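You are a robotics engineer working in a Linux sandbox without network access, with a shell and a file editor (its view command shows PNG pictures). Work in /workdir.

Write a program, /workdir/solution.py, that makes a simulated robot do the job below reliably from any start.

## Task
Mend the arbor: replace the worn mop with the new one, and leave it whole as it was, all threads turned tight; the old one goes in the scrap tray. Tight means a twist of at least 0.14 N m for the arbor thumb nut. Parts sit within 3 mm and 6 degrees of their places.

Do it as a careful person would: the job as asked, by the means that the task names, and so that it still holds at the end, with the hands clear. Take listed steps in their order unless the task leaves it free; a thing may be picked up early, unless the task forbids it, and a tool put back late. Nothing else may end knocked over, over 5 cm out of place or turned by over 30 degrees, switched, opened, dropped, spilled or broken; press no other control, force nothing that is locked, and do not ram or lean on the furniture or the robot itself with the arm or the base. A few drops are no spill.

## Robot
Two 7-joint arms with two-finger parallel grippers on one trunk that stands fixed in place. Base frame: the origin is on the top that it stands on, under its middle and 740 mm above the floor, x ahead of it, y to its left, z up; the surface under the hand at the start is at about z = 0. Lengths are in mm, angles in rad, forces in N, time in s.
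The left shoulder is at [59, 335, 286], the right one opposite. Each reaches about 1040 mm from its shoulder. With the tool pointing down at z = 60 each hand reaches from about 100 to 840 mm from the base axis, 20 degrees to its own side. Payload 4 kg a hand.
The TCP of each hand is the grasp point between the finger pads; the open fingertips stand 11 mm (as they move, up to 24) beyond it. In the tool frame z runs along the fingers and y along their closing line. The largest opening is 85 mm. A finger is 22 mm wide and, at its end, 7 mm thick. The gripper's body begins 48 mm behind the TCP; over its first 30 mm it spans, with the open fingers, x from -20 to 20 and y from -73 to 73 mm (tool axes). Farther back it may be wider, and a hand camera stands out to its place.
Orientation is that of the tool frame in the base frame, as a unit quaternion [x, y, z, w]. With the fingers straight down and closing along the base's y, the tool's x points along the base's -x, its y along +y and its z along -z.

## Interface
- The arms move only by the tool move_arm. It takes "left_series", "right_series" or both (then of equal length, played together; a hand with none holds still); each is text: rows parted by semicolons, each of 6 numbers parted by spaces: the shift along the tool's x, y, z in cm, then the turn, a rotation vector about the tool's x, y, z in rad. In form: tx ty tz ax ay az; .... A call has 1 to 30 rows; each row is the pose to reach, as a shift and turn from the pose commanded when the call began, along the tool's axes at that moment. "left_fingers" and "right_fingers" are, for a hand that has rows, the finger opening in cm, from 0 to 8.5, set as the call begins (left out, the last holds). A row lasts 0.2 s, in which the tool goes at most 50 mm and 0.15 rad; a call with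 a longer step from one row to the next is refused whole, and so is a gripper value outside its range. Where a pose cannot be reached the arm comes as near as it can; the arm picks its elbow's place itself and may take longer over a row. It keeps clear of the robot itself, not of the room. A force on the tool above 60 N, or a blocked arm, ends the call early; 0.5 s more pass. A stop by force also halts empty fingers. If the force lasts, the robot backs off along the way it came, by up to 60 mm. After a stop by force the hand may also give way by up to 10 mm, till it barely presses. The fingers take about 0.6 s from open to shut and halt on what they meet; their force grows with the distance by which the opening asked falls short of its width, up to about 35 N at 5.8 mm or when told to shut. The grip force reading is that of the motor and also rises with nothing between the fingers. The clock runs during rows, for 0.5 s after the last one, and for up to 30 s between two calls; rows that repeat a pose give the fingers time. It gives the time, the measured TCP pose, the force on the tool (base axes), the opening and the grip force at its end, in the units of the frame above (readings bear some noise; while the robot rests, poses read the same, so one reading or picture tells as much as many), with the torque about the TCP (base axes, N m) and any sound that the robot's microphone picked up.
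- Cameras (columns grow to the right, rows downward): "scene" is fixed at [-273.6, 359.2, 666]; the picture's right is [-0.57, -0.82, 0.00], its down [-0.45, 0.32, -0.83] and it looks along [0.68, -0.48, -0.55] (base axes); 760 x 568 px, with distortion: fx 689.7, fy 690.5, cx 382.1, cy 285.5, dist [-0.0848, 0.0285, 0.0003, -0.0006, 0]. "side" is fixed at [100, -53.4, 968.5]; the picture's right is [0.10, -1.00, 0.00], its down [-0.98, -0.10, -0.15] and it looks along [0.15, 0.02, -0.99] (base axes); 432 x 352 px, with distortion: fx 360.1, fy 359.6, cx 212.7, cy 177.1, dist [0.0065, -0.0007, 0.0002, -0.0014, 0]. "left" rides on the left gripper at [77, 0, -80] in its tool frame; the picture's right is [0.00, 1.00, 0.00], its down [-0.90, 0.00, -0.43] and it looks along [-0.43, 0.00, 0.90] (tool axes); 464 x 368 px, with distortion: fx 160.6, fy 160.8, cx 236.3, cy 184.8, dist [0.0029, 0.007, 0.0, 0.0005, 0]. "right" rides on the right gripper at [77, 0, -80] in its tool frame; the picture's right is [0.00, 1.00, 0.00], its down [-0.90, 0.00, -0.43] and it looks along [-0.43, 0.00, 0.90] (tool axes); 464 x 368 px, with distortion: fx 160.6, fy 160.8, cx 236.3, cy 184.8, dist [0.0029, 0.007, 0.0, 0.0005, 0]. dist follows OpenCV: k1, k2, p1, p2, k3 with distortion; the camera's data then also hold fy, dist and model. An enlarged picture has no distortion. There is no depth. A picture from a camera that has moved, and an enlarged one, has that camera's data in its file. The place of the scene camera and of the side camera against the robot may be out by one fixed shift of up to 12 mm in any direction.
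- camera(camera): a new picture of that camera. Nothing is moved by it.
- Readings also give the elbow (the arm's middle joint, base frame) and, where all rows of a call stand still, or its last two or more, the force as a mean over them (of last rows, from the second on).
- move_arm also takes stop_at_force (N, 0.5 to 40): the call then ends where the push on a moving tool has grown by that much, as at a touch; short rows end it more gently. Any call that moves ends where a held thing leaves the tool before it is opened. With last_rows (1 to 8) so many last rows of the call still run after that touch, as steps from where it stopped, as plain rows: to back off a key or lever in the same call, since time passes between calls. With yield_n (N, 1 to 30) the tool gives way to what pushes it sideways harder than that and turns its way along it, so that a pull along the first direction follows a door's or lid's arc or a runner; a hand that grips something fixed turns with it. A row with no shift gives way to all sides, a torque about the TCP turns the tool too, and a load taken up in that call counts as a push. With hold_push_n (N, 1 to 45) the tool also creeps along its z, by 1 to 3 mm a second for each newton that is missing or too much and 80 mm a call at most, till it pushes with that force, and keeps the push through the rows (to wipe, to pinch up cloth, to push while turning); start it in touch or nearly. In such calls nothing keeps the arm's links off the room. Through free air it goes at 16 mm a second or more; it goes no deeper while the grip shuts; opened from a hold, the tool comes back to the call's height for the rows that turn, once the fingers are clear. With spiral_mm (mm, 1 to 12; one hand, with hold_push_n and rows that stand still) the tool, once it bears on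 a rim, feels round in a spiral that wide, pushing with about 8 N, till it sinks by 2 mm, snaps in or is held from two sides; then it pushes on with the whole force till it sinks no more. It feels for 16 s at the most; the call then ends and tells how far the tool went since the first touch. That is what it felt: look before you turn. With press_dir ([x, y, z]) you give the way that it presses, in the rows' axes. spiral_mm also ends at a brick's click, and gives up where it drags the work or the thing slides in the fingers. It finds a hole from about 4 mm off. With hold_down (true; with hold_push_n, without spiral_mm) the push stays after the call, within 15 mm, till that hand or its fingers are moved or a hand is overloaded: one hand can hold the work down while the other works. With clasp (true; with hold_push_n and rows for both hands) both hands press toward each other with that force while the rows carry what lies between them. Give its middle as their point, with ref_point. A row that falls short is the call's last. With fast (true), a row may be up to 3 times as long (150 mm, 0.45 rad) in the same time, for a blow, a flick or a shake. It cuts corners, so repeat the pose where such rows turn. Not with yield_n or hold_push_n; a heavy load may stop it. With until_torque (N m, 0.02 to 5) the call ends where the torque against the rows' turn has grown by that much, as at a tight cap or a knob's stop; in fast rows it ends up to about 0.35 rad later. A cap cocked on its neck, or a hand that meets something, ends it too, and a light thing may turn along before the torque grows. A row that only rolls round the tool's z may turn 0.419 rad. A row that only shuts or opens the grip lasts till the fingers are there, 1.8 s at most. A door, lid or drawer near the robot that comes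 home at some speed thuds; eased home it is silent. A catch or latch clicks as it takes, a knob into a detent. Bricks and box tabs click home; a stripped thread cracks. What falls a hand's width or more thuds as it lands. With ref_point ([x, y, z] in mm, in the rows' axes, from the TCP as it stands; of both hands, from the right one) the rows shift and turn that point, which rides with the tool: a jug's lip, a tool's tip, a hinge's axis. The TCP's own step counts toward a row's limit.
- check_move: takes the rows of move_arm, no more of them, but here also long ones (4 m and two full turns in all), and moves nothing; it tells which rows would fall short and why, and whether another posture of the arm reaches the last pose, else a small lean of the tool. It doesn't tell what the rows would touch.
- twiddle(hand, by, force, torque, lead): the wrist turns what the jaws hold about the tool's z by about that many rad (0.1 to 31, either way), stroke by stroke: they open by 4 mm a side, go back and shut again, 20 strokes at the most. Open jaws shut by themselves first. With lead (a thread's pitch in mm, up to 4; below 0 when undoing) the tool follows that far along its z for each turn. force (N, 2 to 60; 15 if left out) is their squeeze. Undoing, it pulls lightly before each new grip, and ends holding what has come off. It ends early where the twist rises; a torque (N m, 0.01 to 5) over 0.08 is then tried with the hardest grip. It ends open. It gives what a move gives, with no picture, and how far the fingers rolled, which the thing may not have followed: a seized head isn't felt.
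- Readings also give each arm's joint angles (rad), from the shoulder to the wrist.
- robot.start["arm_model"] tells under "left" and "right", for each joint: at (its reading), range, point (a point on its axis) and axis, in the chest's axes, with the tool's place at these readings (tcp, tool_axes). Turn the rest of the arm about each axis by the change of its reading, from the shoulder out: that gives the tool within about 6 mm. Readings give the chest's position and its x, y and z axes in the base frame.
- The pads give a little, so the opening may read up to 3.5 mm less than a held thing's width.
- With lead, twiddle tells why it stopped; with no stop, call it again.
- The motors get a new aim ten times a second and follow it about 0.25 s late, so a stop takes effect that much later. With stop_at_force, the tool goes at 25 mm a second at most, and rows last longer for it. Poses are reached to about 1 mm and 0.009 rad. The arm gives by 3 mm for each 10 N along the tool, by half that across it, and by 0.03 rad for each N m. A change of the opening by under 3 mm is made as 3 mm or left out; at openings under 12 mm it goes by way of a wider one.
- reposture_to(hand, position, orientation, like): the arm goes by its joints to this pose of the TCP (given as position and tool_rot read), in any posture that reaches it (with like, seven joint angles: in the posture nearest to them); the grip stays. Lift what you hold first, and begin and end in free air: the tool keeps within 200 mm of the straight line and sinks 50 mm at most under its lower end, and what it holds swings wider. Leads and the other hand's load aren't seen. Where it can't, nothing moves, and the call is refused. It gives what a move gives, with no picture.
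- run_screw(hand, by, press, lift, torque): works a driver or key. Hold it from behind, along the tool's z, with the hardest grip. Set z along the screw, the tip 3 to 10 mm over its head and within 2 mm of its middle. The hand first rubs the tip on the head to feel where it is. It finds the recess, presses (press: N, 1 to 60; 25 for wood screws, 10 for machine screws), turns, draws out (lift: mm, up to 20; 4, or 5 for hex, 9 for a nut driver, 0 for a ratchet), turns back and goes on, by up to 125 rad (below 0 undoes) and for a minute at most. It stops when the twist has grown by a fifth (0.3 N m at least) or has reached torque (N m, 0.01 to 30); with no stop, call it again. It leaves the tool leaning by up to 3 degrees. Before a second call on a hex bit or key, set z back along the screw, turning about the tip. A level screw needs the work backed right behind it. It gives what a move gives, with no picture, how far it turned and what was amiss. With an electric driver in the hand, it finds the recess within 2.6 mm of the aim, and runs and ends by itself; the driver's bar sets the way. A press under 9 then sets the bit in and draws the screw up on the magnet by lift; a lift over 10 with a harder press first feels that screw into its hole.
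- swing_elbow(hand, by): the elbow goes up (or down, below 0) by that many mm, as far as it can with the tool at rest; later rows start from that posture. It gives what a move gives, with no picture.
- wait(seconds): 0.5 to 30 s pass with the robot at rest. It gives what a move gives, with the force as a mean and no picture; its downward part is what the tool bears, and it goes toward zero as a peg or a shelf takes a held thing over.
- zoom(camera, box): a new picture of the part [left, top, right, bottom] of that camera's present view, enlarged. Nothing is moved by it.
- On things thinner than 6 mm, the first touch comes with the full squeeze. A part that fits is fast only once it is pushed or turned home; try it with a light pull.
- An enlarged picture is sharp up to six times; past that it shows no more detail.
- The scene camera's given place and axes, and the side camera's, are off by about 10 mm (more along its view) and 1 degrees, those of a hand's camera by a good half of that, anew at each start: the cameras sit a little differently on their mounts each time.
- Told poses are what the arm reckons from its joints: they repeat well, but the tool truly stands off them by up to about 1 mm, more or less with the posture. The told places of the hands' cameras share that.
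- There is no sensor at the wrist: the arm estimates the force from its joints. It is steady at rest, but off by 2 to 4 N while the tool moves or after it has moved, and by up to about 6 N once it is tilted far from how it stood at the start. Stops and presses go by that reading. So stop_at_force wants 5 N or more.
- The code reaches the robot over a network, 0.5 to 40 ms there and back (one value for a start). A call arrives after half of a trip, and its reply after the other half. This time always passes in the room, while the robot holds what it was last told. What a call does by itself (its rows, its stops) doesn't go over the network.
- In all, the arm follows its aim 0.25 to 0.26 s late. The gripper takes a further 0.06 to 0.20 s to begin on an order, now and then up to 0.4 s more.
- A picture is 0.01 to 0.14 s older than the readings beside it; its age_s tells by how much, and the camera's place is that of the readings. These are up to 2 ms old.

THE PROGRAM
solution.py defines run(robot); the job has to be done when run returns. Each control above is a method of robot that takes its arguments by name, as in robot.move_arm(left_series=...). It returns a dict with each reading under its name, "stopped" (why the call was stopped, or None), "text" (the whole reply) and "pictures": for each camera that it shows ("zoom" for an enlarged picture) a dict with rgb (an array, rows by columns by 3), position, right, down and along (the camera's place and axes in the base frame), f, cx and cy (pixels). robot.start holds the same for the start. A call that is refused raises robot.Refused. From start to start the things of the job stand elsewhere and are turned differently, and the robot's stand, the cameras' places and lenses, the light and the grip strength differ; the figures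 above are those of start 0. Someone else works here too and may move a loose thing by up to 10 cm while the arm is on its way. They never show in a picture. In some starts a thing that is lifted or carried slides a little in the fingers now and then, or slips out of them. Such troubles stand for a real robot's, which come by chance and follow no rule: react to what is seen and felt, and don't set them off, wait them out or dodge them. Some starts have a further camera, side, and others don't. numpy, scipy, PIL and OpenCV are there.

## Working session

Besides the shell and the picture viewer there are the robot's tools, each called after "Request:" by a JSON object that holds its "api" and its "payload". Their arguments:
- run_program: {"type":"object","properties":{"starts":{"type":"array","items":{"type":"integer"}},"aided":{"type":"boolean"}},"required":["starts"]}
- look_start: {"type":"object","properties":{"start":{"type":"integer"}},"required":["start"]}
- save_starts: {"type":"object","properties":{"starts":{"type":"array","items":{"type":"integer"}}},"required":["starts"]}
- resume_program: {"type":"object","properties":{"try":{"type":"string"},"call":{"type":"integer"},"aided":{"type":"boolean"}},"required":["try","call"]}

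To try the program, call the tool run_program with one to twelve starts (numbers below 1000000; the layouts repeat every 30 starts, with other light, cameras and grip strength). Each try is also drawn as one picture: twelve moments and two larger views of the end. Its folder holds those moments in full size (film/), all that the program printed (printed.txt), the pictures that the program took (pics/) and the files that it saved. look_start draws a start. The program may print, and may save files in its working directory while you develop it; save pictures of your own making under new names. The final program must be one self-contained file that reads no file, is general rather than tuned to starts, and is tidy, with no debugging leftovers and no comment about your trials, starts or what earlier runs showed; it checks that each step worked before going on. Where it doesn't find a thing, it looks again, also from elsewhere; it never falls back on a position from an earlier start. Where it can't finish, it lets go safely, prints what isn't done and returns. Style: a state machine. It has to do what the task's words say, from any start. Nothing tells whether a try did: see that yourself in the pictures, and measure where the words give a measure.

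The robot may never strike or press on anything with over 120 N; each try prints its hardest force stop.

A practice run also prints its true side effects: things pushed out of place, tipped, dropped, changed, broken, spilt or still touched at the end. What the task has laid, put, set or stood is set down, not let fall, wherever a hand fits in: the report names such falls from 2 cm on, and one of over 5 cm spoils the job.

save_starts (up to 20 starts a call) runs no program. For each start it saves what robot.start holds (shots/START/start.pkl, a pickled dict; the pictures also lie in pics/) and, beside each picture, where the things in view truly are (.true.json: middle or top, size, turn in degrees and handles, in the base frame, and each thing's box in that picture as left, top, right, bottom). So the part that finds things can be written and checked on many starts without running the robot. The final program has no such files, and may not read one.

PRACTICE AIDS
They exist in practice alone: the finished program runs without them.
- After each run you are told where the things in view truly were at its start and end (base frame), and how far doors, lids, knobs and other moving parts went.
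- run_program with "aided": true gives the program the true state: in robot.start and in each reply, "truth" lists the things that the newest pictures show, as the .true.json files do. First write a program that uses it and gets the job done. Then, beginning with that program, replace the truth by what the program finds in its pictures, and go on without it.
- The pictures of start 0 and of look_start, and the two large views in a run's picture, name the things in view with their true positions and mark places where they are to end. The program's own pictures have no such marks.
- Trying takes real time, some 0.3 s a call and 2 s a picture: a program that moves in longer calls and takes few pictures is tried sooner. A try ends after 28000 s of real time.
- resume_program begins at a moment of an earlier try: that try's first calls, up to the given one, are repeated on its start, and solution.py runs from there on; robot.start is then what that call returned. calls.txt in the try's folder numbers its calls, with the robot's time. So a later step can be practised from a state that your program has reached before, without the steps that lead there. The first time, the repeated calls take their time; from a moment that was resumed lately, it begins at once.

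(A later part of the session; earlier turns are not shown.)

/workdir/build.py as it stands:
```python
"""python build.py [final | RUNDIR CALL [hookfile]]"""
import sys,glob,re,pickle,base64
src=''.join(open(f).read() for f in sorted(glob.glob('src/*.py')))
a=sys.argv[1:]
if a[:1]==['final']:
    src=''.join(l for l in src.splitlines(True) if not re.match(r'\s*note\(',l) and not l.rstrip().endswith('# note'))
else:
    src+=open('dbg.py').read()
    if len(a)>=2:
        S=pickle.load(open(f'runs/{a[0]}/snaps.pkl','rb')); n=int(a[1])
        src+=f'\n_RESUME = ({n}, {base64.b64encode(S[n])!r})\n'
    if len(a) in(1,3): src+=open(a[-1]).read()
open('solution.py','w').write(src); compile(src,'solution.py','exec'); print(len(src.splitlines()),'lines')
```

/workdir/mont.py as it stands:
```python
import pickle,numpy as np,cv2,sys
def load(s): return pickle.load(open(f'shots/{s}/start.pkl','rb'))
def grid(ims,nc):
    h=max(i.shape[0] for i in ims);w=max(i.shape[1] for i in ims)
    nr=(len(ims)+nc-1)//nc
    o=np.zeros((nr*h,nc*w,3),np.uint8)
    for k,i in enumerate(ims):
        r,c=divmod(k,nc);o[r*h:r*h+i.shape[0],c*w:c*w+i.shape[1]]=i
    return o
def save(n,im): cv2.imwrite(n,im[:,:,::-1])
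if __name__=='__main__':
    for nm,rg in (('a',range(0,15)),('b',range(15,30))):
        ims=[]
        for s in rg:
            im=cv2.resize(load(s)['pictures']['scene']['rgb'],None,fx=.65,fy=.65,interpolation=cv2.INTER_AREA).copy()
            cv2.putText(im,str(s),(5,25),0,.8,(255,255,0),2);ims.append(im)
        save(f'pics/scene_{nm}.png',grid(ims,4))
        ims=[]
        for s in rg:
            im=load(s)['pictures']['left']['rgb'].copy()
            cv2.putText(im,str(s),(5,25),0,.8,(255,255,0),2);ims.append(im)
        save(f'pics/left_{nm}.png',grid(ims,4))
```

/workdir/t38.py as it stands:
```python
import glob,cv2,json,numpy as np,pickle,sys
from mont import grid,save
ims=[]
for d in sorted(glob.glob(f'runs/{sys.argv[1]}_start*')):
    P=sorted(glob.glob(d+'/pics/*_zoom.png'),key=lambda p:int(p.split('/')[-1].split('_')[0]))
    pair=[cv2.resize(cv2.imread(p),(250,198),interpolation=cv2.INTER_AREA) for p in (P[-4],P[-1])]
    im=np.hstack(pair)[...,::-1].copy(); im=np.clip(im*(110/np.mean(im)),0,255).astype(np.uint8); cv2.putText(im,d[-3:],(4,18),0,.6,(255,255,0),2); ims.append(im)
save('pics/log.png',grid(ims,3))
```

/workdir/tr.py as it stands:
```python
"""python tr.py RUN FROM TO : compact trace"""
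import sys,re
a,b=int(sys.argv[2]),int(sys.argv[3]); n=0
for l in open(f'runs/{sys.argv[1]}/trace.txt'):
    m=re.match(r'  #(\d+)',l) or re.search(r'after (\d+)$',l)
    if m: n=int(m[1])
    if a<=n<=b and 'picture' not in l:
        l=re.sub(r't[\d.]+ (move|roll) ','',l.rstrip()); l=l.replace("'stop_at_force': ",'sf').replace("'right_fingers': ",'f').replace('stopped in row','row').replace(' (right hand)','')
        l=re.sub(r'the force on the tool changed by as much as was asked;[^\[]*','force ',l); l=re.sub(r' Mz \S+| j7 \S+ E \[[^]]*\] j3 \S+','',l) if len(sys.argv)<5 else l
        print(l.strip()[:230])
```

```bash
cd /workdir && cp final_v4.py solution.py; R=$(ls -t runs | head -1); echo $R; python tr.py $R 139 175 full | grep -vE "NOTE (fits|colours)" | sed -E 's/ F \[[^]]*\] Mz \S+//' | cut -c1-175
```

```text
054_start6
STATE STAND_UP thumb nut after 139
#140  [386.2, -376.1, 199.8] yaw 167.6 lean 46.9 gap 29.1 28.9 j7 0.197 E [174, 40, 451] j3 1.637   [('nut', [389.0, -393.0, 185.0], 25.0, 122)]
#141  [390.9, -326.6, 199.3] yaw 88.2 lean 60.2 gap 29.1 28.9 j7 -0.953 E [148, 77, 224] j3 1.997   [('nut', [391.0, -348.0, 193.0], 8.0, 87)]
#142  [390.9, -325.9, 230.4] yaw 88.3 lean 60.1 gap 29.1 28.8 j7 -0.93 E [152, 79, 250] j3 2.037   [('nut', [391.0, -347.0, 224.0], 7.0, 87)]
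#143  [299.5, -29.9, 320.6] yaw 87.9 lean 0.3 gap 29.1 28.8 j7 -1.592 E [-9, -30, 573] j3 1.909   [('nut', [299.0, -34.0, 299.0], -70.0, 147)]
#144 t289.6 travel reposture_to [300.4, 29.1, 300.0] yaw -0.1 lean 0.2 gap 28.8 28.6 j7 2.162 E [137, -227, 687] j3 -0.005   [('nut', [296.0, 30.0, 276.0], -161.0, 144)]
#145  [300.4, 29.1, 300.2] yaw -0.1 lean 0.1 gap 28.8 28.7 j7 2.162 E [137, -227, 687] j3 -0.005   [('nut', [296.0, 30.0, 276.0], -161.0, 144)]
#146  [346.6, -153.3, 248.6] yaw -144.2 lean 31.1 gap 28.8 28.7 j7 -0.045 E [130, -158, 664] j3 0.529   [('nut', [351.0, -163.0, 225.0], 67.0, 151)]
#147  [391.5, -326.3, 200.4] yaw 87.7 lean 60.2 gap 28.8 28.7 j7 -1.84 E [132, 30, 492] j3 1.255   [('nut', [391.0, -351.0, 193.0], 32.0, 79)]
#148 {sf12} [390.2, -326.4, 115.3] yaw 87.9 lean 60.2 gap 28.8 28.5 j7 -1.906 E [155, 52, 434] j3 1.121   [('nut', [390.0, -351.0, 107.0], 32.0, 79)]
#149 {sf12} [390.4, -326.1, 35.0] yaw 87.7 lean 60.3 gap 28.8 29.0 j7 -1.969 E [176, 65, 372] j3 1.004   [('nut', [390.0, -351.0, 27.0], 32.0, 79)]
#150  [390.3, -326.0, 35.3] yaw 87.7 lean 60.3 gap 28.8 28.9 j7 -1.967 E [176, 65, 373] j3 1.004   [('nut', [390.0, -351.0, 27.0], 32.0, 79)]
#151 {sf5} [390.2, -326.4, 22.7] yaw 87.6 lean 60.6 gap 28.8 28.7 j7 -1.981 E [178, 67, 361] j3 0.986 STOP row 16: force [('nut', [390.0, -351.0, 15.0], 32.0, 79)]
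#152 t312.9 grip {f4.4} [390.2, -326.5, 22.7] yaw 87.6 lean 60.6 gap 44.0 0.0 j7 -1.981 E [178, 67, 361] j3 0.986   [('nut', [392.0, -354.0, 15.0], -2.0, 90)]
#153  [392.2, -291.2, 42.8] yaw 87.7 lean 60.5 gap 44.0 0.1 j7 -1.995 E [160, 69, 376] j3 1.011
#154  [391.8, -291.8, 199.9] yaw 88.2 lean 59.7 gap 44.0 0.0 j7 -1.868 E [124, 31, 492] j3 1.223
PRINT thumb nut: laid down to stand it upright
STATE LOCATE collar after 154
#155 {f3.8} [317.9, -144.3, 200.3] yaw -117.3 lean 29.1 gap 38.1 0.1 j7 0.239 E [144, -165, 664] j3 0.318
#156 {f3.8} [246.4, -3.5, 200.4] yaw 35.5 lean 0.1 gap 38.1 0.1 j7 2.581 E [153, -246, 688] j3 -0.347
#157 {f3.8} [245.9, -4.5, 185.0] yaw 35.5 lean 0.2 gap 38.1 0.0 j7 2.566 E [159, -240, 685] j3 -0.346
NOTE sight collar [246.18  -4.17 120.  ] ([246.5   -4.08 127.77] [0. 0. 1.] 0.71)
STATE GRASP collar after 158
#159  [245.9, -4.4, 185.1] yaw 35.5 lean 0.1 gap 38.1 0.1 j7 2.567 E [159, -240, 685] j3 -0.346
#160 {sf8} [246.0, -4.4, 151.7] yaw 35.5 lean 0.2 gap 38.1 0.0 j7 2.534 E [174, -222, 676] j3 -0.337   [('col', [246.0, -4.0, 120.0], -94.0, 0)]
#161 {sf7} [246.4, -3.9, 139.7] yaw 35.5 lean 0.2 gap 38.1 0.2 j7 2.522 E [180, -215, 673] j3 -0.332   [('fla', [246.0, -4.0, 108.0], -94.0, 0), ('col', [246.0, -4.0, 120.0], 
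#162  [246.4, -3.8, 140.0] yaw 35.5 lean 0.1 gap 38.1 0.1 j7 2.522 E [180, -215, 673] j3 -0.332   [('col', [246.0, -4.0, 120.0], -94.0, 0)]
#163 t332.6 grip {f0.0} [246.4, -3.8, 140.0] yaw 35.5 lean 0.1 gap 19.9 29.2 j7 2.522 E [180, -215, 673] j3 -0.332   [('col', [246.0, -4.0, 120.0], -94.0, 0)]
NOTE grip [ 0.25 -0.   20.  ] [-0. -0. -1.] 19.90
STATE LIFT collar after 163
#164 {sf12} [246.0, -3.8, 175.9] yaw 35.5 lean 0.1 gap 19.9 28.8 j7 2.55 E [165, -236, 682] j3 -0.36   [('col', [246.0, -4.0, 156.0], -94.0, 0)]
#165  [246.9, -3.9, 200.3] yaw 35.5 lean 0.1 gap 19.9 28.8 j7 2.571 E [156, -248, 687] j3 -0.374   [('col', [247.0, -4.0, 180.0], -94.0, 0)]
```

```bash
cd /workdir && python build.py final && cp solution.py final_v5.py && awk 'length>120{print FILENAME": "FNR}' solution.py; grep -nE "note\(|_TRACE|truth|open\(|pickle" solution.py; diff final_v4.py final_v5.py | grep -c '^[<>]'; sed -n '/def travel/,/def arbor_yaw/p;/def grasp/,/def nut_comes_free/p' solution.py
```

```text
1452 lines
138
    def travel(self, place, yaw, normal=UP, opening=None):
        """Go up, across and down to a pose in free air. False if something was in the way."""
        arm, above = self.arm, aloft(place, normal)
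        if distance(place, arm.aim) > 12 or abs(yaw - arm.yaw) > 0.2:
            self.rise()
            arrived = arm.move(above, yaw, normal, rest=1, opening=opening)
            if not (arrived or arm.stopped) or arm.elbow_height < LOW_ELBOW:
                arm.unfold()
                arm.move(above, yaw, normal, rest=1)
            if arm.elbow_height < LOW_ELBOW:
                return False
        if place[2] < arm.aim[2] - 20 and not arm.move(place, yaw, normal, step=5, opening=opening, stop_at_force=12):
            self.rise()
            return False
        return arm.move(place, yaw, normal, rest=1, opening=opening)

    def arbor_yaw(self):
    def grasp(self):
        arm, part = self.arm, self.part
        if part in self.stack:
            fit = Fit(at(self.arbor, self.underside(part) + part.height), UP, 1.0)
            place, yaw, normal = gripping_pose(part, fit, arm.yaw, self.arbor)
        else:
            fit = self.lying[part]
            makeshift = bool(self.shunned) or self.lacks_room(self.grip_for(fit, arm.yaw))
            place, yaw, normal = self.grip_for(fit, arm.yaw, makeshift)
        go = arm.move if abs(yaw - arm.yaw) < 0.4 else self.travel
        go(place + normal * (arm.aim[2] - place[2]) / normal[2], yaw, normal)
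        arm.move(place + 12 * normal, step=5, stop_at_force=8) and arm.move(place, step=2, stop_at_force=7)
        if np.linalg.norm(arm.position - place) < 3:
            arm.move(place, rest=1)
            arm.grip(0)
            middle, axis = arm.axes.T @ (middle_of(part, fit) - arm.position) * [1, 0, 1], arm.axes.T @ fit.axis
            if self.grips_part(axis):
                axis = unit(axis * ([0, 1, 0] if by_faces(axis) else [1, 0, 1]))
                self.hold, self.shunned = Fit(middle + axis * part.height / 2, axis, 1.0), []
                self.taken_square = lean(fit.axis) < 1 and abs(middle[0]) < OFF_MIDDLE / 2
                if part is NUT and part in self.stack:
                    return State.UNSCREW if WORN_MOP in self.stack else State.THREAD_ON
                return State.LIFT
        self.let_go()
        self.shunned.append(yaw)
        if part is WORN_MOP and len(self.shunned) > 1 and self.lies_in_tray(fit):
            self.scrapped = True                    # in a corner of the tray, where it may stay
            return State.PLAN
        return self.retry(State.LOCATE, "the fingers did not get round it")

    def nut_comes_free(self):
```

Request:
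{"api": "run_program", "payload": {"starts": [448,449]}}

```text
start 448: the program ran to its end; ended at 607 s after 353 calls; force stops 0; side effects: none; picture: runs/055_start448/film.png
truly, at the start (base frame, mm): polishing arbor middle [327.0, 9.0, 70.0], turned -116.0 degrees; felt wheel middle [327.0, 9.0, 72.0], turned -116.0 degrees; new mop middle [405.0, 210.0, 7.0], turned -122.0 degrees; arbor flange middle [327.0, 9.0, 108.0], turned -116.0 degrees; arbor collar middle [327.0, 9.0, 120.0], turned -116.0 degrees; arbor thumb nut middle [327.0, 9.0, 136.0], turned -116.0 degrees; worn mop middle [327.0, 9.0, 97.0], turned -116.0 degrees; scrap top [315.0, -169.0, 4.0], turned -90.0 degrees; arbor leaflet middle [577.0, -46.0, 133.0], turned -88.0 degrees; scrap tray middle [315.0, -169.0, 14.0], turned -90.0 degrees; mop peg board middle [270.0, 270.0, 10.0], turned -77.0 degrees
truly, at the end (base frame, mm): polishing arbor middle [327.0, 9.0, 70.0], turned -116.0 degrees; felt wheel middle [327.0, 9.0, 72.0], turned -116.0 degrees; new mop middle [327.0, 9.0, 97.0], turned -94.0 degrees; arbor flange middle [327.0, 9.0, 108.0], turned -116.0 degrees; arbor collar middle [327.0, 9.0, 120.0], turned -117.0 degrees; arbor thumb nut middle [327.0, 9.0, 136.0], turned -1.0 degrees; worn mop middle [316.0, -169.0, 11.0], turned -143.0 degrees; scrap top [315.0, -169.0, 4.0], turned -90.0 degrees; duster middle [318.0, 550.0, 23.0], its own corners [[354.0, 573.0, 1.0], [297.0, 632.0, 1.0], [340.0, 638.0, 28.0], [269.0, 469.0, 1.0]], 18% lying open; scrap tray middle [315.0, -169.0, 14.0], turned -90.0 degrees; arbor leaflet middle [577.0, -46.0, 133.0], turned -88.0 degrees; mop peg board middle [270.0, 270.0, 10.0], turned -77.0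 degrees
The arbor is mended and the worn mop lies in the scrap tray.

start 449: the program ran to its end; ended at 3515 s after 1468 calls; force stops 0; side effects: pa nut on the floor; picture: runs/055_start449/film.png
truly, at the start (base frame, mm): polishing arbor middle [371.0, 31.0, 70.0], turned -117.0 degrees; arbor flange middle [371.0, 31.0, 62.0], turned -117.0 degrees; felt wheel middle [371.0, 31.0, 72.0], turned -117.0 degrees; brass spacer middle [371.0, 31.0, 84.0], turned -117.0 degrees; new mop middle [350.0, 210.0, 17.0], turned 44.0 degrees; arbor flange middle [371.0, 31.0, 108.0], turned -117.0 degrees; arbor collar middle [371.0, 31.0, 120.0], turned -117.0 degrees; arbor thumb nut middle [371.0, 31.0, 136.0], turned -117.0 degrees; worn mop middle [371.0, 31.0, 97.0], turned -117.0 degrees; scrap top [314.0, -189.0, 4.0], turned -89.0 degrees; mop peg board middle [274.0, 268.0, 10.0], turned -85.0 degrees; arbor leaflet middle [603.0, -37.0, 133.0], turned -89.0 degrees; scrap tray middle [314.0, -189.0, 14.0], turned -89.0 degrees
truly, at the end (base frame, mm): polishing arbor middle [371.0, 31.0, 70.0], turned -117.0 degrees; arbor flange middle [371.0, 31.0, 62.0], turned -117.0 degrees; felt wheel middle [371.0, 31.0, 72.0], turned -117.0 degrees; brass spacer middle [371.0, 31.0, 84.0], turned -117.0 degrees; new mop middle [350.0, 210.0, 17.0], turned 44.0 degrees; arbor flange middle [371.0, 30.0, 108.0], turned -117.0 degrees; arbor collar middle [371.0, 31.0, 120.0], turned -117.0 degrees; arbor thumb nut middle [-1935.0, 581.0, -733.0], turned 150.0 degrees; worn mop middle [371.0, 30.0, 97.0], turned -117.0 degrees; scrap top [314.0, -189.0, 4.0], turned -89.0 degrees; duster middle [319.0, 549.0, 20.0], its own corners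 [[354.0, 573.0, 1.0], [297.0, 632.0, 1.0], [339.0, 639.0, 28.0], [270.0, 468.0, 1.0]], 19% lying open; scrap tray middle [314.0, -189.0, 14.0], turned -89.0 degrees; arbor leaflet middle [603.0, -37.0, 133.0], turned -89.0 degrees; mop peg board middle [274.0, 268.0, 10.0], turned -85.0 degrees
thumb nut: it slipped out
thumb nut: not in sight
thumb nut: not in sight
thumb nut: not in sight
thumb nut: not in sight
thumb nut: not in sight
thumb nut: not in sight
thumb nut: not in sight
Not done: the new mop is not on the arbor; the thumb nut is not on the arbor; the worn mop is not in the scrap tray; the thumb nut has not been turned tight.
```

```bash
cd /workdir && cmp solution.py final_v5.py && echo "solution.py = v5"; sed -n 86,108p runs/055_start449/calls.txt | awk '{printf "%s:%s:%s  ",$1,$2,$4}'; echo; sed -n 86,108p runs/055_start448/calls.txt | awk '{printf "%s:%s:%s  ",$1,$2,$4}'; echo; echo "slips in dev traces (tool pose where the call ended):"; grep -h "left the tool" runs/0[2-5]*/trace.txt | sed -E 's/.*(t[0-9.]+) (\w+) (\{[^}]*\})? *(\[[^]]*\]) yaw (\S+) lean (\S+).*in row ([0-9]+).*/\4 lean \6 row \7 \3/' | sort -u | head -50
```

```text
solution.py = v5
86:153.8:move_arm  87:154.5:move_arm  88:155.4:move_arm  89:162.0:move_arm  90:162.9:move_arm  91:164.0:move_arm  92:170.3:move_arm  93:171.4:move_arm  94:172.3:move_arm  95:173.2:move_arm  96:174.6:move_arm  97:175.9:move_arm  98:176.8:move_arm  99:176.8:zoom  100:178.4:move_arm  101:179.3:move_arm  102:179.3:zoom  103:179.4:zoom  104:179.4:zoom  105:180.7:zoom  106:182.0:zoom  107:183.1:zoom  108:185.6:move_arm  
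86:155.4:move_arm  87:156.1:move_arm  88:157.0:move_arm  89:163.5:move_arm  90:164.4:move_arm  91:165.5:move_arm  92:171.8:move_arm  93:173.0:move_arm  94:173.9:move_arm  95:174.8:move_arm  96:176.5:move_arm  97:180.2:move_arm  98:183.9:move_arm  99:184.9:move_arm  100:188.8:move_arm  101:189.7:move_arm  102:191.0:move_arm  103:191.0:zoom  104:194.2:move_arm  105:196.7:move_arm  106:197.6:move_arm  107:197.6:zoom  108:198.3:move_arm  
slips in dev traces (tool pose where the call ended):
[162.9, 108.5, 51.1] lean 0.1 row 4 
[165.0, 105.2, 200.3] lean 0.2 row 1 
[178.2, 75.6, 160.1] lean 0.0 row 8 {'stop_at_force': 12}
[178.6, 76.2, 143.4] lean 0.2 row 5 {'stop_at_force': 12}
[180.4, -78.8, 200.8] lean 0.3 row 4 
[192.7, -48.2, 199.4] lean 0.5 row 4 
[198.5, -66.8, 158.4] lean 0.2 row 9 {'stop_at_force': 12}
[198.5, -67.2, 166.4] lean 0.2 row 10 {'stop_at_force': 12}
[203.6, -107.5, 50.9] lean 0.0 row 4 
[207.0, 17.5, 145.6] lean 0.2 row 5 {'stop_at_force': 12}
[208.2, 18.4, 180.7] lean 0.1 row 1 
[213.7, 66.0, 174.3] lean 0.3 row 2 {'stop_at_force': 12}
[239.9, 17.1, 199.9] lean 0.2 row 4 
[244.7, 9.8, 199.7] lean 0.4 row 1 
[253.6, 9.0, 200.0] lean 0.3 row 8 
[256.8, -302.9, 199.7] lean 40.5 row 14 
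[287.6, 42.6, 199.7] lean 0.2 row 18 
[289.3, -115.1, 200.2] lean 0.4 row 5 
[300.2, 114.2, 200.5] lean 0.1 row 13 
[311.3, -48.9, 105.1] lean 0.2 row 4 {'stop_at_force': 12}
[312.0, -29.3, 168.6] lean 0.3 row 7 {'stop_at_force': 12}
[329.9, 33.7, 160.0] lean 0.0 row 8 {'stop_at_force': 12}
[332.3, 31.0, 50.7] lean 0.0 row 4 
[336.0, 24.0, 119.6] lean 0.3 row 16 {'stop_at_force': 12}
[347.0, -249.5, 199.8] lean 0.1 row 8 
[354.3, -17.8, 53.2] lean 0.1 row 4 
[358.9, -310.1, 59.1] lean 0.2 row 4 
[360.3, 246.9, 152.0] lean 0.3 row 5 
[360.5, 247.9, 200.5] lean 0.2 row 6 
[363.4, -268.0, 199.7] lean 0.1 row 11 
[364.0, -5.3, 199.9] lean 0.2 row 13 
[375.9, 251.7, 86.4] lean 60.3 row 7 {'stop_at_force': 12}
[384.0, 5.4, 140.9] lean 0.4 row 12 {'stop_at_force': 12}
[384.5, -338.5, 200.2] lean 60.2 row 17 
[402.5, 126.6, 38.1] lean 0.1 row 4 {'stop_at_force': 5}
[407.8, 126.0, 149.4] lean 0.1 row 11 {'stop_at_force': 12}
[419.9, 5.9, 171.5] lean 0.1 row 6 {'stop_at_force': 12}
```

View /workdir/runs/055_start449/film.png

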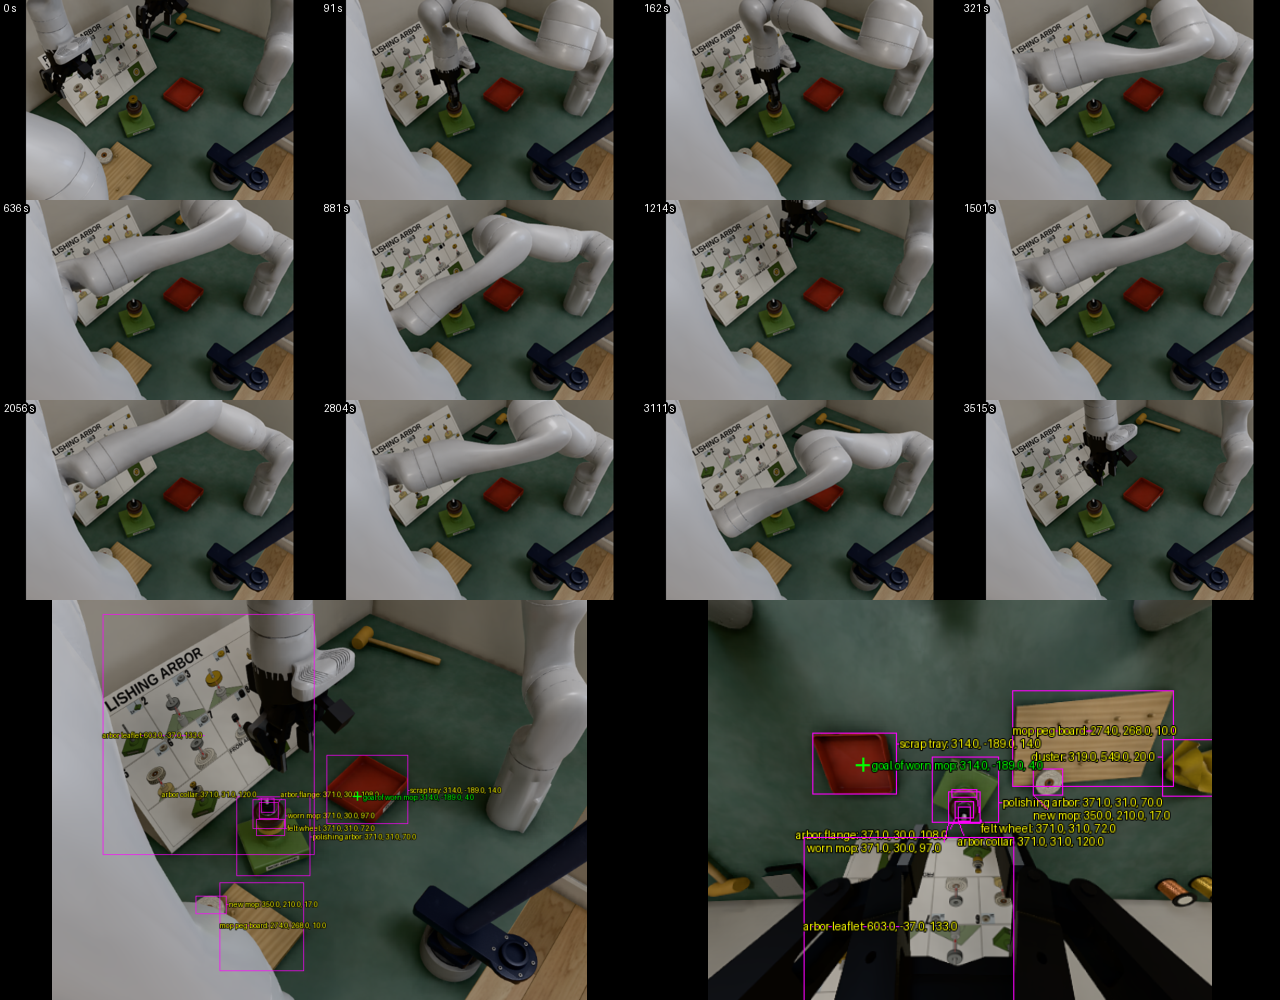

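Request:
{"api": "run_program", "payload": {"starts": [450,451,452,453,454,455,456,457,458,459]}}

```text
start 450: the program ran to its end; ended at 665 s after 376 calls; force stops 0; side effects: none; picture: runs/056_start450/film.png
truly, at the start (base frame, mm): polishing arbor middle [203.0, 10.0, 70.0], turned -67.0 degrees; felt wheel middle [203.0, 10.0, 72.0], turned -67.0 degrees; new mop middle [380.0, 181.0, 13.0], turned 161.0 degrees; arbor flange middle [203.0, 10.0, 108.0], turned -67.0 degrees; arbor collar middle [203.0, 10.0, 120.0], turned -67.0 degrees; arbor thumb nut middle [203.0, 10.0, 136.0], turned -67.0 degrees; worn mop middle [203.0, 10.0, 97.0], turned -67.0 degrees; scrap top [319.0, -165.0, 4.0], turned -95.0 degrees; arbor leaflet middle [589.0, 73.0, 133.0], turned -82.0 degrees; scrap tray middle [319.0, -165.0, 14.0], turned -95.0 degrees; mop peg board middle [283.0, 264.0, 10.0], turned -88.0 degrees
truly, at the end (base frame, mm): polishing arbor middle [203.0, 10.0, 70.0], turned -67.0 degrees; felt wheel middle [203.0, 10.0, 72.0], turned -67.0 degrees; new mop middle [203.0, 10.0, 97.0], turned -150.0 degrees; arbor flange middle [204.0, 10.0, 108.0], turned -66.0 degrees; arbor collar middle [203.0, 11.0, 120.0], turned -70.0 degrees; arbor thumb nut middle [203.0, 10.0, 136.0], turned 49.0 degrees; worn mop middle [319.0, -165.0, 11.0], turned -108.0 degrees; scrap top [319.0, -165.0, 4.0], turned -95.0 degrees; duster middle [318.0, 549.0, 23.0], its own corners [[354.0, 573.0, 1.0], [297.0, 632.0, 1.0], [340.0, 638.0, 28.0], [269.0, 469.0, 1.0]], 18% lying open; scrap tray middle [319.0, -165.0, 14.0], turned -95.0 degrees; arbor leaflet middle [589.0, 73.0, 133.0], turned -82.0 degrees; mop peg board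 middle [283.0, 263.0, 10.0], turned -88.0 degrees
new mop: it was not gripped squarely
new mop: it slipped out
The arbor is mended and the worn mop lies in the scrap tray.

start 451: the program ran to its end; ended at 598 s after 335 calls; force stops 0; side effects: none; picture: runs/056_start451/film.png
truly, at the start (base frame, mm): polishing arbor middle [329.0, 33.0, 70.0], turned -110.0 degrees; arbor flange middle [329.0, 33.0, 62.0], turned -110.0 degrees; felt wheel middle [329.0, 33.0, 72.0], turned -110.0 degrees; brass spacer middle [329.0, 33.0, 84.0], turned -110.0 degrees; new mop middle [348.0, 184.0, 7.0], turned 29.0 degrees; arbor flange middle [329.0, 33.0, 108.0], turned -110.0 degrees; arbor collar middle [329.0, 33.0, 120.0], turned -110.0 degrees; arbor thumb nut middle [329.0, 33.0, 136.0], turned -110.0 degrees; worn mop middle [329.0, 33.0, 97.0], turned -110.0 degrees; scrap top [264.0, -138.0, 4.0], turned -103.0 degrees; arbor leaflet middle [546.0, -17.0, 133.0], turned -96.0 degrees; scrap tray middle [264.0, -138.0, 14.0], turned -103.0 degrees; mop peg board middle [235.0, 274.0, 10.0], turned -86.0 degrees
truly, at the end (base frame, mm): polishing arbor middle [329.0, 33.0, 70.0], turned -110.0 degrees; arbor flange middle [329.0, 33.0, 62.0], turned -110.0 degrees; felt wheel middle [329.0, 33.0, 72.0], turned -110.0 degrees; brass spacer middle [329.0, 33.0, 84.0], turned -110.0 degrees; new mop middle [329.0, 33.0, 97.0], turned 52.0 degrees; arbor flange middle [329.0, 34.0, 108.0], turned -106.0 degrees; arbor collar middle [328.0, 34.0, 120.0], turned -111.0 degrees; arbor thumb nut middle [329.0, 33.0, 136.0], turned 6.0 degrees; worn mop middle [266.0, -138.0, 11.0], turned -138.0 degrees; scrap top [264.0, -138.0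, 4.0], turned -103.0 degrees; duster middle [268.0, 549.0, 23.0], its own corners [[304.0, 573.0, 1.0], [247.0, 632.0, 1.0], [290.0, 638.0, 28.0], [219.0, 469.0, 1.0]], 18% lying open; arbor leaflet middle [546.0, -17.0, 133.0], turned -96.0 degrees; scrap tray middle [264.0, -138.0, 14.0], turned -103.0 degrees; mop peg board middle [235.0, 274.0, 10.0], turned -86.0 degrees
The arbor is mended and the worn mop lies in the scrap tray.

start 452: the program ran to its end; ended at 667 s after 368 calls; force stops 0; side effects: none; picture: runs/056_start452/film.png
truly, at the start (base frame, mm): polishing arbor middle [199.0, -67.0, 70.0], turned -73.0 degrees; felt wheel middle [199.0, -67.0, 72.0], turned -73.0 degrees; new mop middle [349.0, 147.0, 16.0], turned 134.0 degrees; arbor flange middle [199.0, -67.0, 108.0], turned -73.0 degrees; arbor collar middle [199.0, -67.0, 120.0], turned -73.0 degrees; arbor thumb nut middle [199.0, -67.0, 136.0], turned -73.0 degrees; worn mop middle [199.0, -67.0, 97.0], turned -73.0 degrees; scrap top [316.0, -221.0, 4.0], turned -89.0 degrees; mop peg board middle [266.0, 163.0, 10.0], turned -89.0 degrees; arbor leaflet middle [598.0, -41.0, 133.0], turned -86.0 degrees; stamping block middle [650.0, -570.0, 15.0], turned -82.0 degrees; scrap tray middle [316.0, -221.0, 14.0], turned -89.0 degrees
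truly, at the end (base frame, mm): polishing arbor middle [199.0, -67.0, 70.0], turned -73.0 degrees; felt wheel middle [199.0, -67.0, 72.0], turned -73.0 degrees; new mop middle [198.0, -67.0, 97.0], turned 173.0 degrees; arbor flange middle [199.0, -68.0, 108.0], turned -72.0 degrees; arbor collar middle [198.0, -67.0, 120.0], turned -73.0 degrees; arbor thumb nut middle [199.0, -67.0, 136.0], turned 41.0 degrees; worn mop middle [317.0, -221.0, 11.0], turned -110.0 degrees; scrap top [316.0, -221.0, 4.0], turned -89.0 degrees; mop peg board middle [266.0, 163.0, 10.0], turned -89.0 degrees; duster middle [318.0, 450.0, 23.0], its own corners [[354.0, 473.0, 1.0], [297.0, 532.0, 1.0], [340.0, 538.0, 28.0], [269.0, 369.0, 1.0]], 18% lying open; arbor leaflet middle [598.0, -41.0, 133.0], turned -86.0 degrees; scrap tray middle [316.0, -221.0, 14.0], turned -89.0 degrees
new mop: it was not gripped squarely
The arbor is mended and the worn mop lies in the scrap tray.

start 453: the program ran to its end; ended at 628 s after 333 calls; force stops 0; side effects: none; picture: runs/056_start453/film.png
truly, at the start (base frame, mm): polishing arbor middle [178.0, 76.0, 70.0], turned -104.0 degrees; felt wheel middle [178.0, 76.0, 72.0], turned -104.0 degrees; new mop middle [248.0, 250.0, 17.0], turned 50.0 degrees; arbor flange middle [178.0, 76.0, 108.0], turned -104.0 degrees; arbor collar middle [178.0, 76.0, 120.0], turned -104.0 degrees; arbor thumb nut middle [178.0, 76.0, 136.0], turned -104.0 degrees; worn mop middle [178.0, 76.0, 97.0], turned -104.0 degrees; scrap top [261.0, -92.0, 4.0], turned -82.0 degrees; arbor leaflet middle [533.0, 50.0, 133.0], turned -88.0 degrees; scrap tray middle [261.0, -92.0, 14.0], turned -82.0 degrees; mop peg board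 middle [240.0, 310.0, 10.0], turned -90.0 degrees; duster middle [268.0, 599.0, 23.0], its own corners [[304.0, 623.0, 1.0], [247.0, 682.0, 1.0], [290.0, 688.0, 28.0], [219.0, 519.0, 1.0]], 18% lying open; copper wire spool middle [625.0, 675.0, 24.0], turned 90.0 degrees
truly, at the end (base frame, mm): polishing arbor middle [178.0, 76.0, 70.0], turned -104.0 degrees; felt wheel middle [178.0, 76.0, 72.0], turned -104.0 degrees; new mop middle [178.0, 75.0, 97.0], turned 99.0 degrees; arbor flange middle [179.0, 76.0, 108.0], turned -104.0 degrees; arbor collar middle [178.0, 76.0, 120.0], turned -108.0 degrees; arbor thumb nut middle [178.0, 76.0, 136.0], turned 4.0 degrees; worn mop middle [261.0, -93.0, 11.0], turned -153.0 degrees; scrap top [261.0, -92.0, 4.0], turned -82.0 degrees; duster middle [268.0, 599.0, 23.0], its own corners [[304.0, 623.0, 1.0], [247.0, 682.0, 1.0], [290.0, 688.0, 28.0], [219.0, 519.0, 1.0]], 18% lying open; arbor leaflet middle [533.0, 50.0, 133.0], turned -88.0 degrees; scrap tray middle [261.0, -92.0, 14.0], turned -82.0 degrees; mop peg board middle [240.0, 310.0, 10.0], turned -90.0 degrees
The arbor is mended and the worn mop lies in the scrap tray.

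start 454: the program ran to its end; ended at 600 s after 333 calls; force stops 0; side effects: none; picture: runs/056_start454/film.png
truly, at the start (base frame, mm): polishing arbor middle [220.0, 61.0, 70.0], turned -91.0 degrees; felt wheel middle [220.0, 61.0, 72.0], turned -91.0 degrees; new mop middle [298.0, 247.0, 17.0], turned 78.0 degrees; arbor flange middle [220.0, 61.0, 108.0], turned -91.0 degrees; arbor collar middle [220.0, 61.0, 120.0], turned -91.0 degrees; arbor thumb nut middle [220.0, 61.0, 136.0], turned -91.0 degrees; worn mop middle [220.0, 61.0, 97.0], turned -91.0 degrees; scrap top [267.0, -143.0, 4.0], turned -99.0 degrees; arbor leaflet middle [533.0, 62.0, 133.0], turned -101.0 degrees; scrap tray middle [267.0, -143.0, 14.0], turned -99.0 degrees; mop peg board middle [240.0, 310.0, 10.0], turned -90.0 degrees; stamping block middle [600.0, -420.0, 15.0], turned -82.0 degrees
truly, at the end (base frame, mm): polishing arbor middle [220.0, 61.0, 70.0], turned -91.0 degrees; felt wheel middle [220.0, 61.0, 72.0], turned -91.0 degrees; new mop middle [219.0, 61.0, 97.0], turned 120.0 degrees; arbor flange middle [219.0, 61.0, 108.0], turned -91.0 degrees; arbor collar middle [219.0, 61.0, 120.0], turned -91.0 degrees; arbor thumb nut middle [220.0, 61.0, 136.0], turned 24.0 degrees; worn mop middle [268.0, -143.0, 11.0], turned -134.0 degrees; scrap top [267.0, -143.0, 4.0], turned -99.0 degrees; duster middle [268.0, 599.0, 23.0], its own corners [[304.0, 623.0, 1.0], [247.0, 682.0, 1.0], [290.0, 688.0, 28.0], [219.0, 519.0, 1.0]], 18% lying open; arbor leaflet middle [533.0, 62.0, 133.0], turned -101.0 degrees; scrap tray middle [267.0, -143.0, 14.0], turned -99.0 degrees; mop peg board middle [240.0, 310.0, 10.0], turned -90.0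 degrees
The arbor is mended and the worn mop lies in the scrap tray.

start 455: the program ran to its end; ended at 610 s after 343 calls; force stops 0; side effects: none; picture: runs/056_start455/film.png
truly, at the start (base frame, mm): polishing arbor middle [264.0, 17.0, 70.0], turned -78.0 degrees; felt wheel middle [264.0, 17.0, 72.0], turned -78.0 degrees; new mop middle [423.0, 179.0, 7.0], turned 38.0 degrees; arbor flange middle [264.0, 17.0, 108.0], turned -78.0 degrees; arbor collar middle [264.0, 17.0, 120.0], turned -78.0 degrees; arbor thumb nut middle [264.0, 17.0, 136.0], turned -78.0 degrees; worn mop middle [264.0, 17.0, 97.0], turned -78.0 degrees; scrap top [310.0, -150.0, 4.0], turned -90.0 degrees; arbor leaflet middle [612.0, 56.0, 133.0], turned -91.0 degrees; scrap tray middle [310.0, -150.0, 14.0], turned -90.0 degrees; mop peg board middle [242.0, 297.0, 10.0], turned -100.0 degrees
truly, at the end (base frame, mm): polishing arbor middle [265.0, 17.0, 70.0], turned -78.0 degrees; felt wheel middle [265.0, 17.0, 72.0], turned -78.0 degrees; new mop middle [264.0, 17.0, 97.0], turned 73.0 degrees; arbor flange middle [265.0, 17.0, 108.0], turned -78.0 degrees; arbor collar middle [264.0, 17.0, 120.0], turned -76.0 degrees; arbor thumb nut middle [265.0, 17.0, 136.0], turned 36.0 degrees; worn mop middle [311.0, -151.0, 11.0], turned -112.0 degrees; scrap top [310.0, -150.0, 4.0], turned -90.0 degrees; duster middle [318.0, 549.0, 23.0], its own corners [[354.0, 573.0, 1.0], [297.0, 632.0, 1.0], [340.0, 638.0, 28.0], [269.0, 469.0, 1.0]], 18% lying open; scrap tray middle [310.0, -150.0, 14.0], turned -90.0 degrees; arbor leaflet middle [612.0, 56.0, 133.0], turned -91.0 degrees; mop peg board middle [242.0, 297.0, 10.0], turned -100.0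 degrees
The arbor is mended and the worn mop lies in the scrap tray.

start 456: the program ran to its end; ended at 627 s after 352 calls; force stops 0; side effects: none; picture: runs/056_start456/film.png
truly, at the start (base frame, mm): polishing arbor middle [246.0, -4.0, 70.0], turned -94.0 degrees; felt wheel middle [246.0, -4.0, 72.0], turned -94.0 degrees; new mop middle [335.0, 183.0, 12.0], turned 96.0 degrees; arbor flange middle [246.0, -4.0, 108.0], turned -94.0 degrees; arbor collar middle [246.0, -4.0, 120.0], turned -94.0 degrees; arbor thumb nut middle [246.0, -4.0, 136.0], turned -94.0 degrees; worn mop middle [246.0, -4.0, 97.0], turned -94.0 degrees; scrap top [265.0, -163.0, 4.0], turned -86.0 degrees; arbor leaflet middle [572.0, -88.0, 133.0], turned -90.0 degrees; mop peg board middle [232.0, 233.0, 10.0], turned -89.0 degrees; scrap tray middle [265.0, -163.0, 14.0], turned -86.0 degrees; stamping block middle [600.0, -520.0, 15.0], turned -82.0 degrees
truly, at the end (base frame, mm): polishing arbor middle [246.0, -4.0, 70.0], turned -94.0 degrees; felt wheel middle [246.0, -4.0, 72.0], turned -94.0 degrees; new mop middle [246.0, -3.0, 97.0], turned 131.0 degrees; arbor flange middle [247.0, -3.0, 108.0], turned -95.0 degrees; arbor collar middle [247.0, -3.0, 120.0], turned -94.0 degrees; arbor thumb nut middle [246.0, -4.0, 136.0], turned 24.0 degrees; worn mop middle [266.0, -163.0, 11.0], turned -130.0 degrees; scrap top [265.0, -163.0, 4.0], turned -86.0 degrees; duster middle [268.0, 500.0, 23.0], its own corners [[304.0, 523.0, 1.0], [247.0, 582.0, 1.0], [290.0, 588.0, 28.0], [219.0, 419.0, 1.0]], 18% lying open; scrap tray middle [265.0, -163.0, 14.0], turned -86.0 degrees; arbor leaflet middle [572.0, -88.0, 133.0], turned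 -90.0 degrees; mop peg board middle [232.0, 233.0, 10.0], turned -89.0 degrees
new mop: it was not gripped squarely
The arbor is mended and the worn mop lies in the scrap tray.

start 457: the program ran to its end; ended at 632 s after 360 calls; force stops 0; side effects: none; picture: runs/056_start457/film.png
truly, at the start (base frame, mm): polishing arbor middle [208.0, 18.0, 70.0], turned -58.0 degrees; felt wheel middle [208.0, 18.0, 72.0], turned -58.0 degrees; new mop middle [330.0, 189.0, 13.0], turned 138.0 degrees; arbor flange middle [208.0, 18.0, 108.0], turned -58.0 degrees; arbor collar middle [208.0, 18.0, 120.0], turned -58.0 degrees; arbor thumb nut middle [208.0, 18.0, 136.0], turned -58.0 degrees; worn mop middle [208.0, 18.0, 97.0], turned -58.0 degrees; scrap top [270.0, -175.0, 4.0], turned -92.0 degrees; arbor leaflet middle [541.0, 129.0, 133.0], turned -96.0 degrees; mop peg board middle [227.0, 282.0, 10.0], turned -87.0 degrees; scrap tray middle [270.0, -175.0, 14.0], turned -92.0 degrees; stamping block middle [600.0, -470.0, 15.0], turned -82.0 degrees
truly, at the end (base frame, mm): polishing arbor middle [208.0, 18.0, 70.0], turned -58.0 degrees; felt wheel middle [208.0, 18.0, 72.0], turned -58.0 degrees; new mop middle [208.0, 18.0, 97.0], turned 178.0 degrees; arbor flange middle [208.0, 18.0, 108.0], turned -60.0 degrees; arbor collar middle [208.0, 18.0, 120.0], turned -57.0 degrees; arbor thumb nut middle [208.0, 18.0, 136.0], turned 55.0 degrees; worn mop middle [270.0, -175.0, 11.0], turned -101.0 degrees; scrap top [270.0, -175.0, 4.0], turned -92.0 degrees; duster middle [268.0, 550.0, 23.0], its own corners [[304.0, 573.0, 1.0], [247.0, 632.0, 1.0], [290.0, 638.0, 28.0], [219.0, 469.0, 1.0]], 18% lying open; arbor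 leaflet middle [541.0, 129.0, 133.0], turned -96.0 degrees; scrap tray middle [270.0, -175.0, 14.0], turned -92.0 degrees; mop peg board middle [227.0, 282.0, 10.0], turned -87.0 degrees
new mop: it was not gripped squarely
The arbor is mended and the worn mop lies in the scrap tray.

start 458: the program ran to its end; ended at 597 s after 342 calls; force stops 0; side effects: none; picture: runs/056_start458/film.png
truly, at the start (base frame, mm): polishing arbor middle [367.0, -90.0, 70.0], turned -58.0 degrees; felt wheel middle [367.0, -90.0, 72.0], turned -58.0 degrees; new mop middle [347.0, 138.0, 17.0], turned 13.0 degrees; arbor flange middle [367.0, -90.0, 108.0], turned -58.0 degrees; arbor collar middle [367.0, -90.0, 120.0], turned -58.0 degrees; arbor thumb nut middle [367.0, -90.0, 136.0], turned -58.0 degrees; worn mop middle [367.0, -90.0, 97.0], turned -58.0 degrees; scrap top [318.0, -270.0, 4.0], turned -87.0 degrees; arbor leaflet middle [605.0, -19.0, 133.0], turned -94.0 degrees; scrap tray middle [318.0, -270.0, 14.0], turned -87.0 degrees; mop peg board middle [278.0, 176.0, 10.0], turned -89.0 degrees
truly, at the end (base frame, mm): polishing arbor middle [367.0, -90.0, 70.0], turned -58.0 degrees; felt wheel middle [367.0, -90.0, 72.0], turned -58.0 degrees; new mop middle [367.0, -90.0, 97.0], turned 27.0 degrees; arbor flange middle [368.0, -89.0, 108.0], turned -59.0 degrees; arbor collar middle [368.0, -90.0, 120.0], turned -57.0 degrees; arbor thumb nut middle [367.0, -90.0, 136.0], turned 56.0 degrees; worn mop middle [319.0, -270.0, 11.0], turned -84.0 degrees; scrap top [318.0, -270.0, 4.0], turned -87.0 degrees; mop peg board middle [278.0, 176.0, 10.0], turned -89.0 degrees; duster middle [318.0, 450.0, 23.0], its own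 corners [[354.0, 473.0, 1.0], [297.0, 532.0, 1.0], [340.0, 538.0, 28.0], [269.0, 369.0, 1.0]], 18% lying open; arbor leaflet middle [605.0, -19.0, 133.0], turned -94.0 degrees; scrap tray middle [318.0, -270.0, 14.0], turned -87.0 degrees
The arbor is mended and the worn mop lies in the scrap tray.

start 459: the program ran to its end; ended at 640 s after 358 calls; force stops 0; side effects: none; picture: runs/056_start459/film.png
truly, at the start (base frame, mm): polishing arbor middle [228.0, -32.0, 70.0], turned -105.0 degrees; felt wheel middle [228.0, -32.0, 72.0], turned -105.0 degrees; new mop middle [340.0, 169.0, 13.0], turned -73.0 degrees; arbor flange middle [228.0, -32.0, 108.0], turned -105.0 degrees; arbor collar middle [228.0, -32.0, 120.0], turned -105.0 degrees; arbor thumb nut middle [228.0, -32.0, 136.0], turned -105.0 degrees; worn mop middle [228.0, -32.0, 97.0], turned -105.0 degrees; scrap top [264.0, -214.0, 4.0], turned -96.0 degrees; arbor leaflet middle [538.0, -28.0, 133.0], turned -80.0 degrees; scrap tray middle [264.0, -214.0, 14.0], turned -96.0 degrees; mop peg board middle [240.0, 210.0, 10.0], turned -90.0 degrees
truly, at the end (base frame, mm): polishing arbor middle [228.0, -32.0, 70.0], turned -105.0 degrees; felt wheel middle [228.0, -32.0, 72.0], turned -105.0 degrees; new mop middle [228.0, -32.0, 97.0], turned -39.0 degrees; arbor flange middle [228.0, -32.0, 108.0], turned -99.0 degrees; arbor collar middle [228.0, -32.0, 120.0], turned -121.0 degrees; arbor thumb nut middle [228.0, -32.0, 136.0], turned 9.0 degrees; worn mop middle [265.0, -214.0, 11.0], turned -140.0 degrees; scrap top [264.0, -214.0, 4.0], turned -96.0 degrees; duster middle [268.0, 499.0, 23.0], its own corners [[304.0, 523.0, 1.0], [247.0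, 582.0, 1.0], [290.0, 588.0, 28.0], [219.0, 419.0, 1.0]], 18% lying open; arbor leaflet middle [538.0, -28.0, 133.0], turned -80.0 degrees; mop peg board middle [240.0, 210.0, 10.0], turned -90.0 degrees; scrap tray middle [264.0, -214.0, 14.0], turned -96.0 degrees
new mop: it was not gripped squarely
The arbor is mended and the worn mop lies in the scrap tray.
```

```bash
cd /workdir && cmp solution.py final_v5.py && cmp solution.py runs/056_start459/solution.py && echo "solution.py is the file that ran"; grep -nE "note\(|_TRACE|truth|open\(|pickle|np\.load|imread|imwrite" solution.py; grep -nE "^(import|from) " solution.py; python t38.py 056
```

```text
solution.py is the file that ran
7:import math
8:from collections import Counter, namedtuple
9:from enum import Enum, auto
11:import cv2
12:import numpy as np
13:from scipy.optimize import least_squares
14:from scipy.spatial.transform import Rotation
```

View /workdir/pics/log.png

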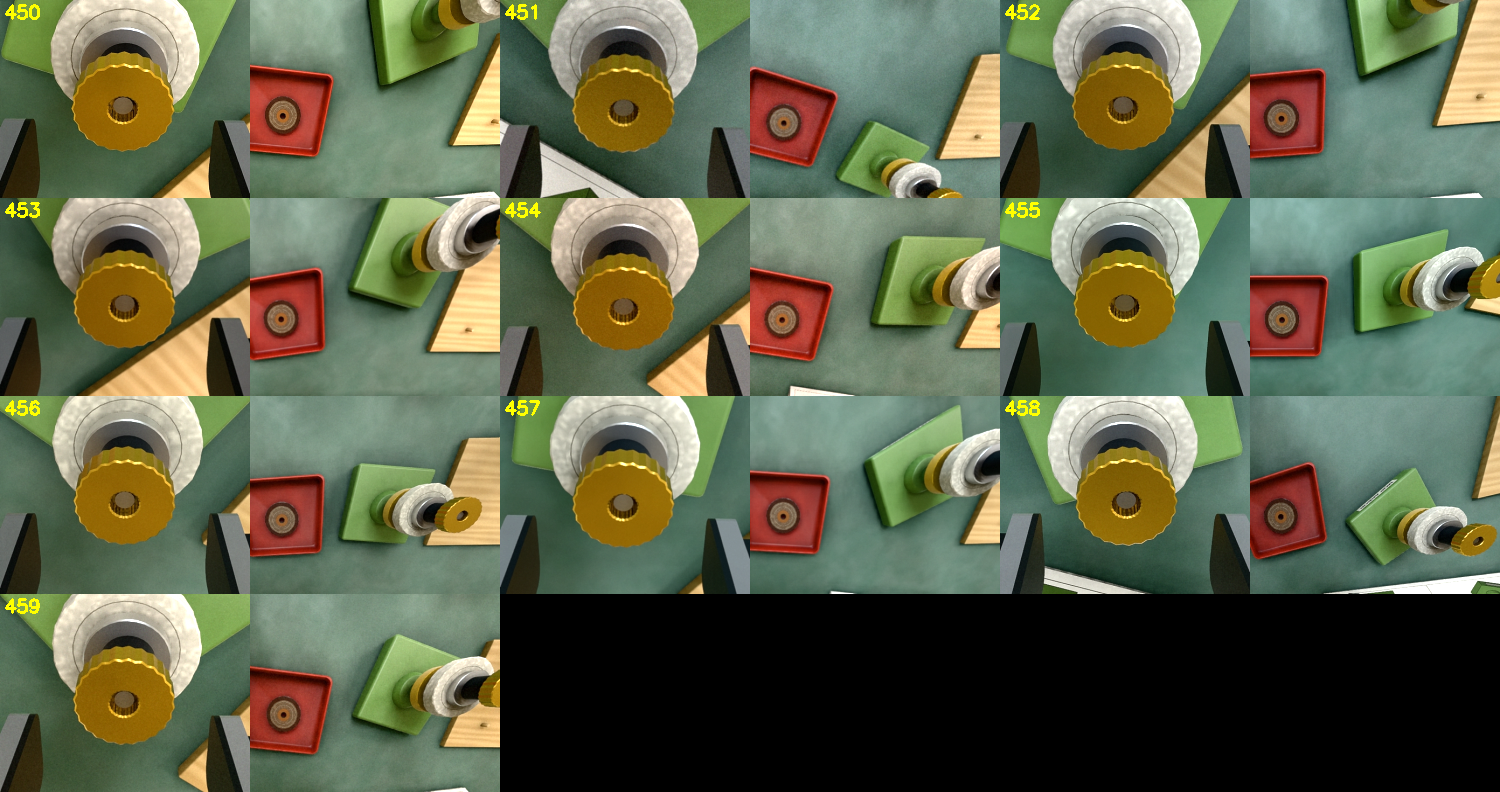

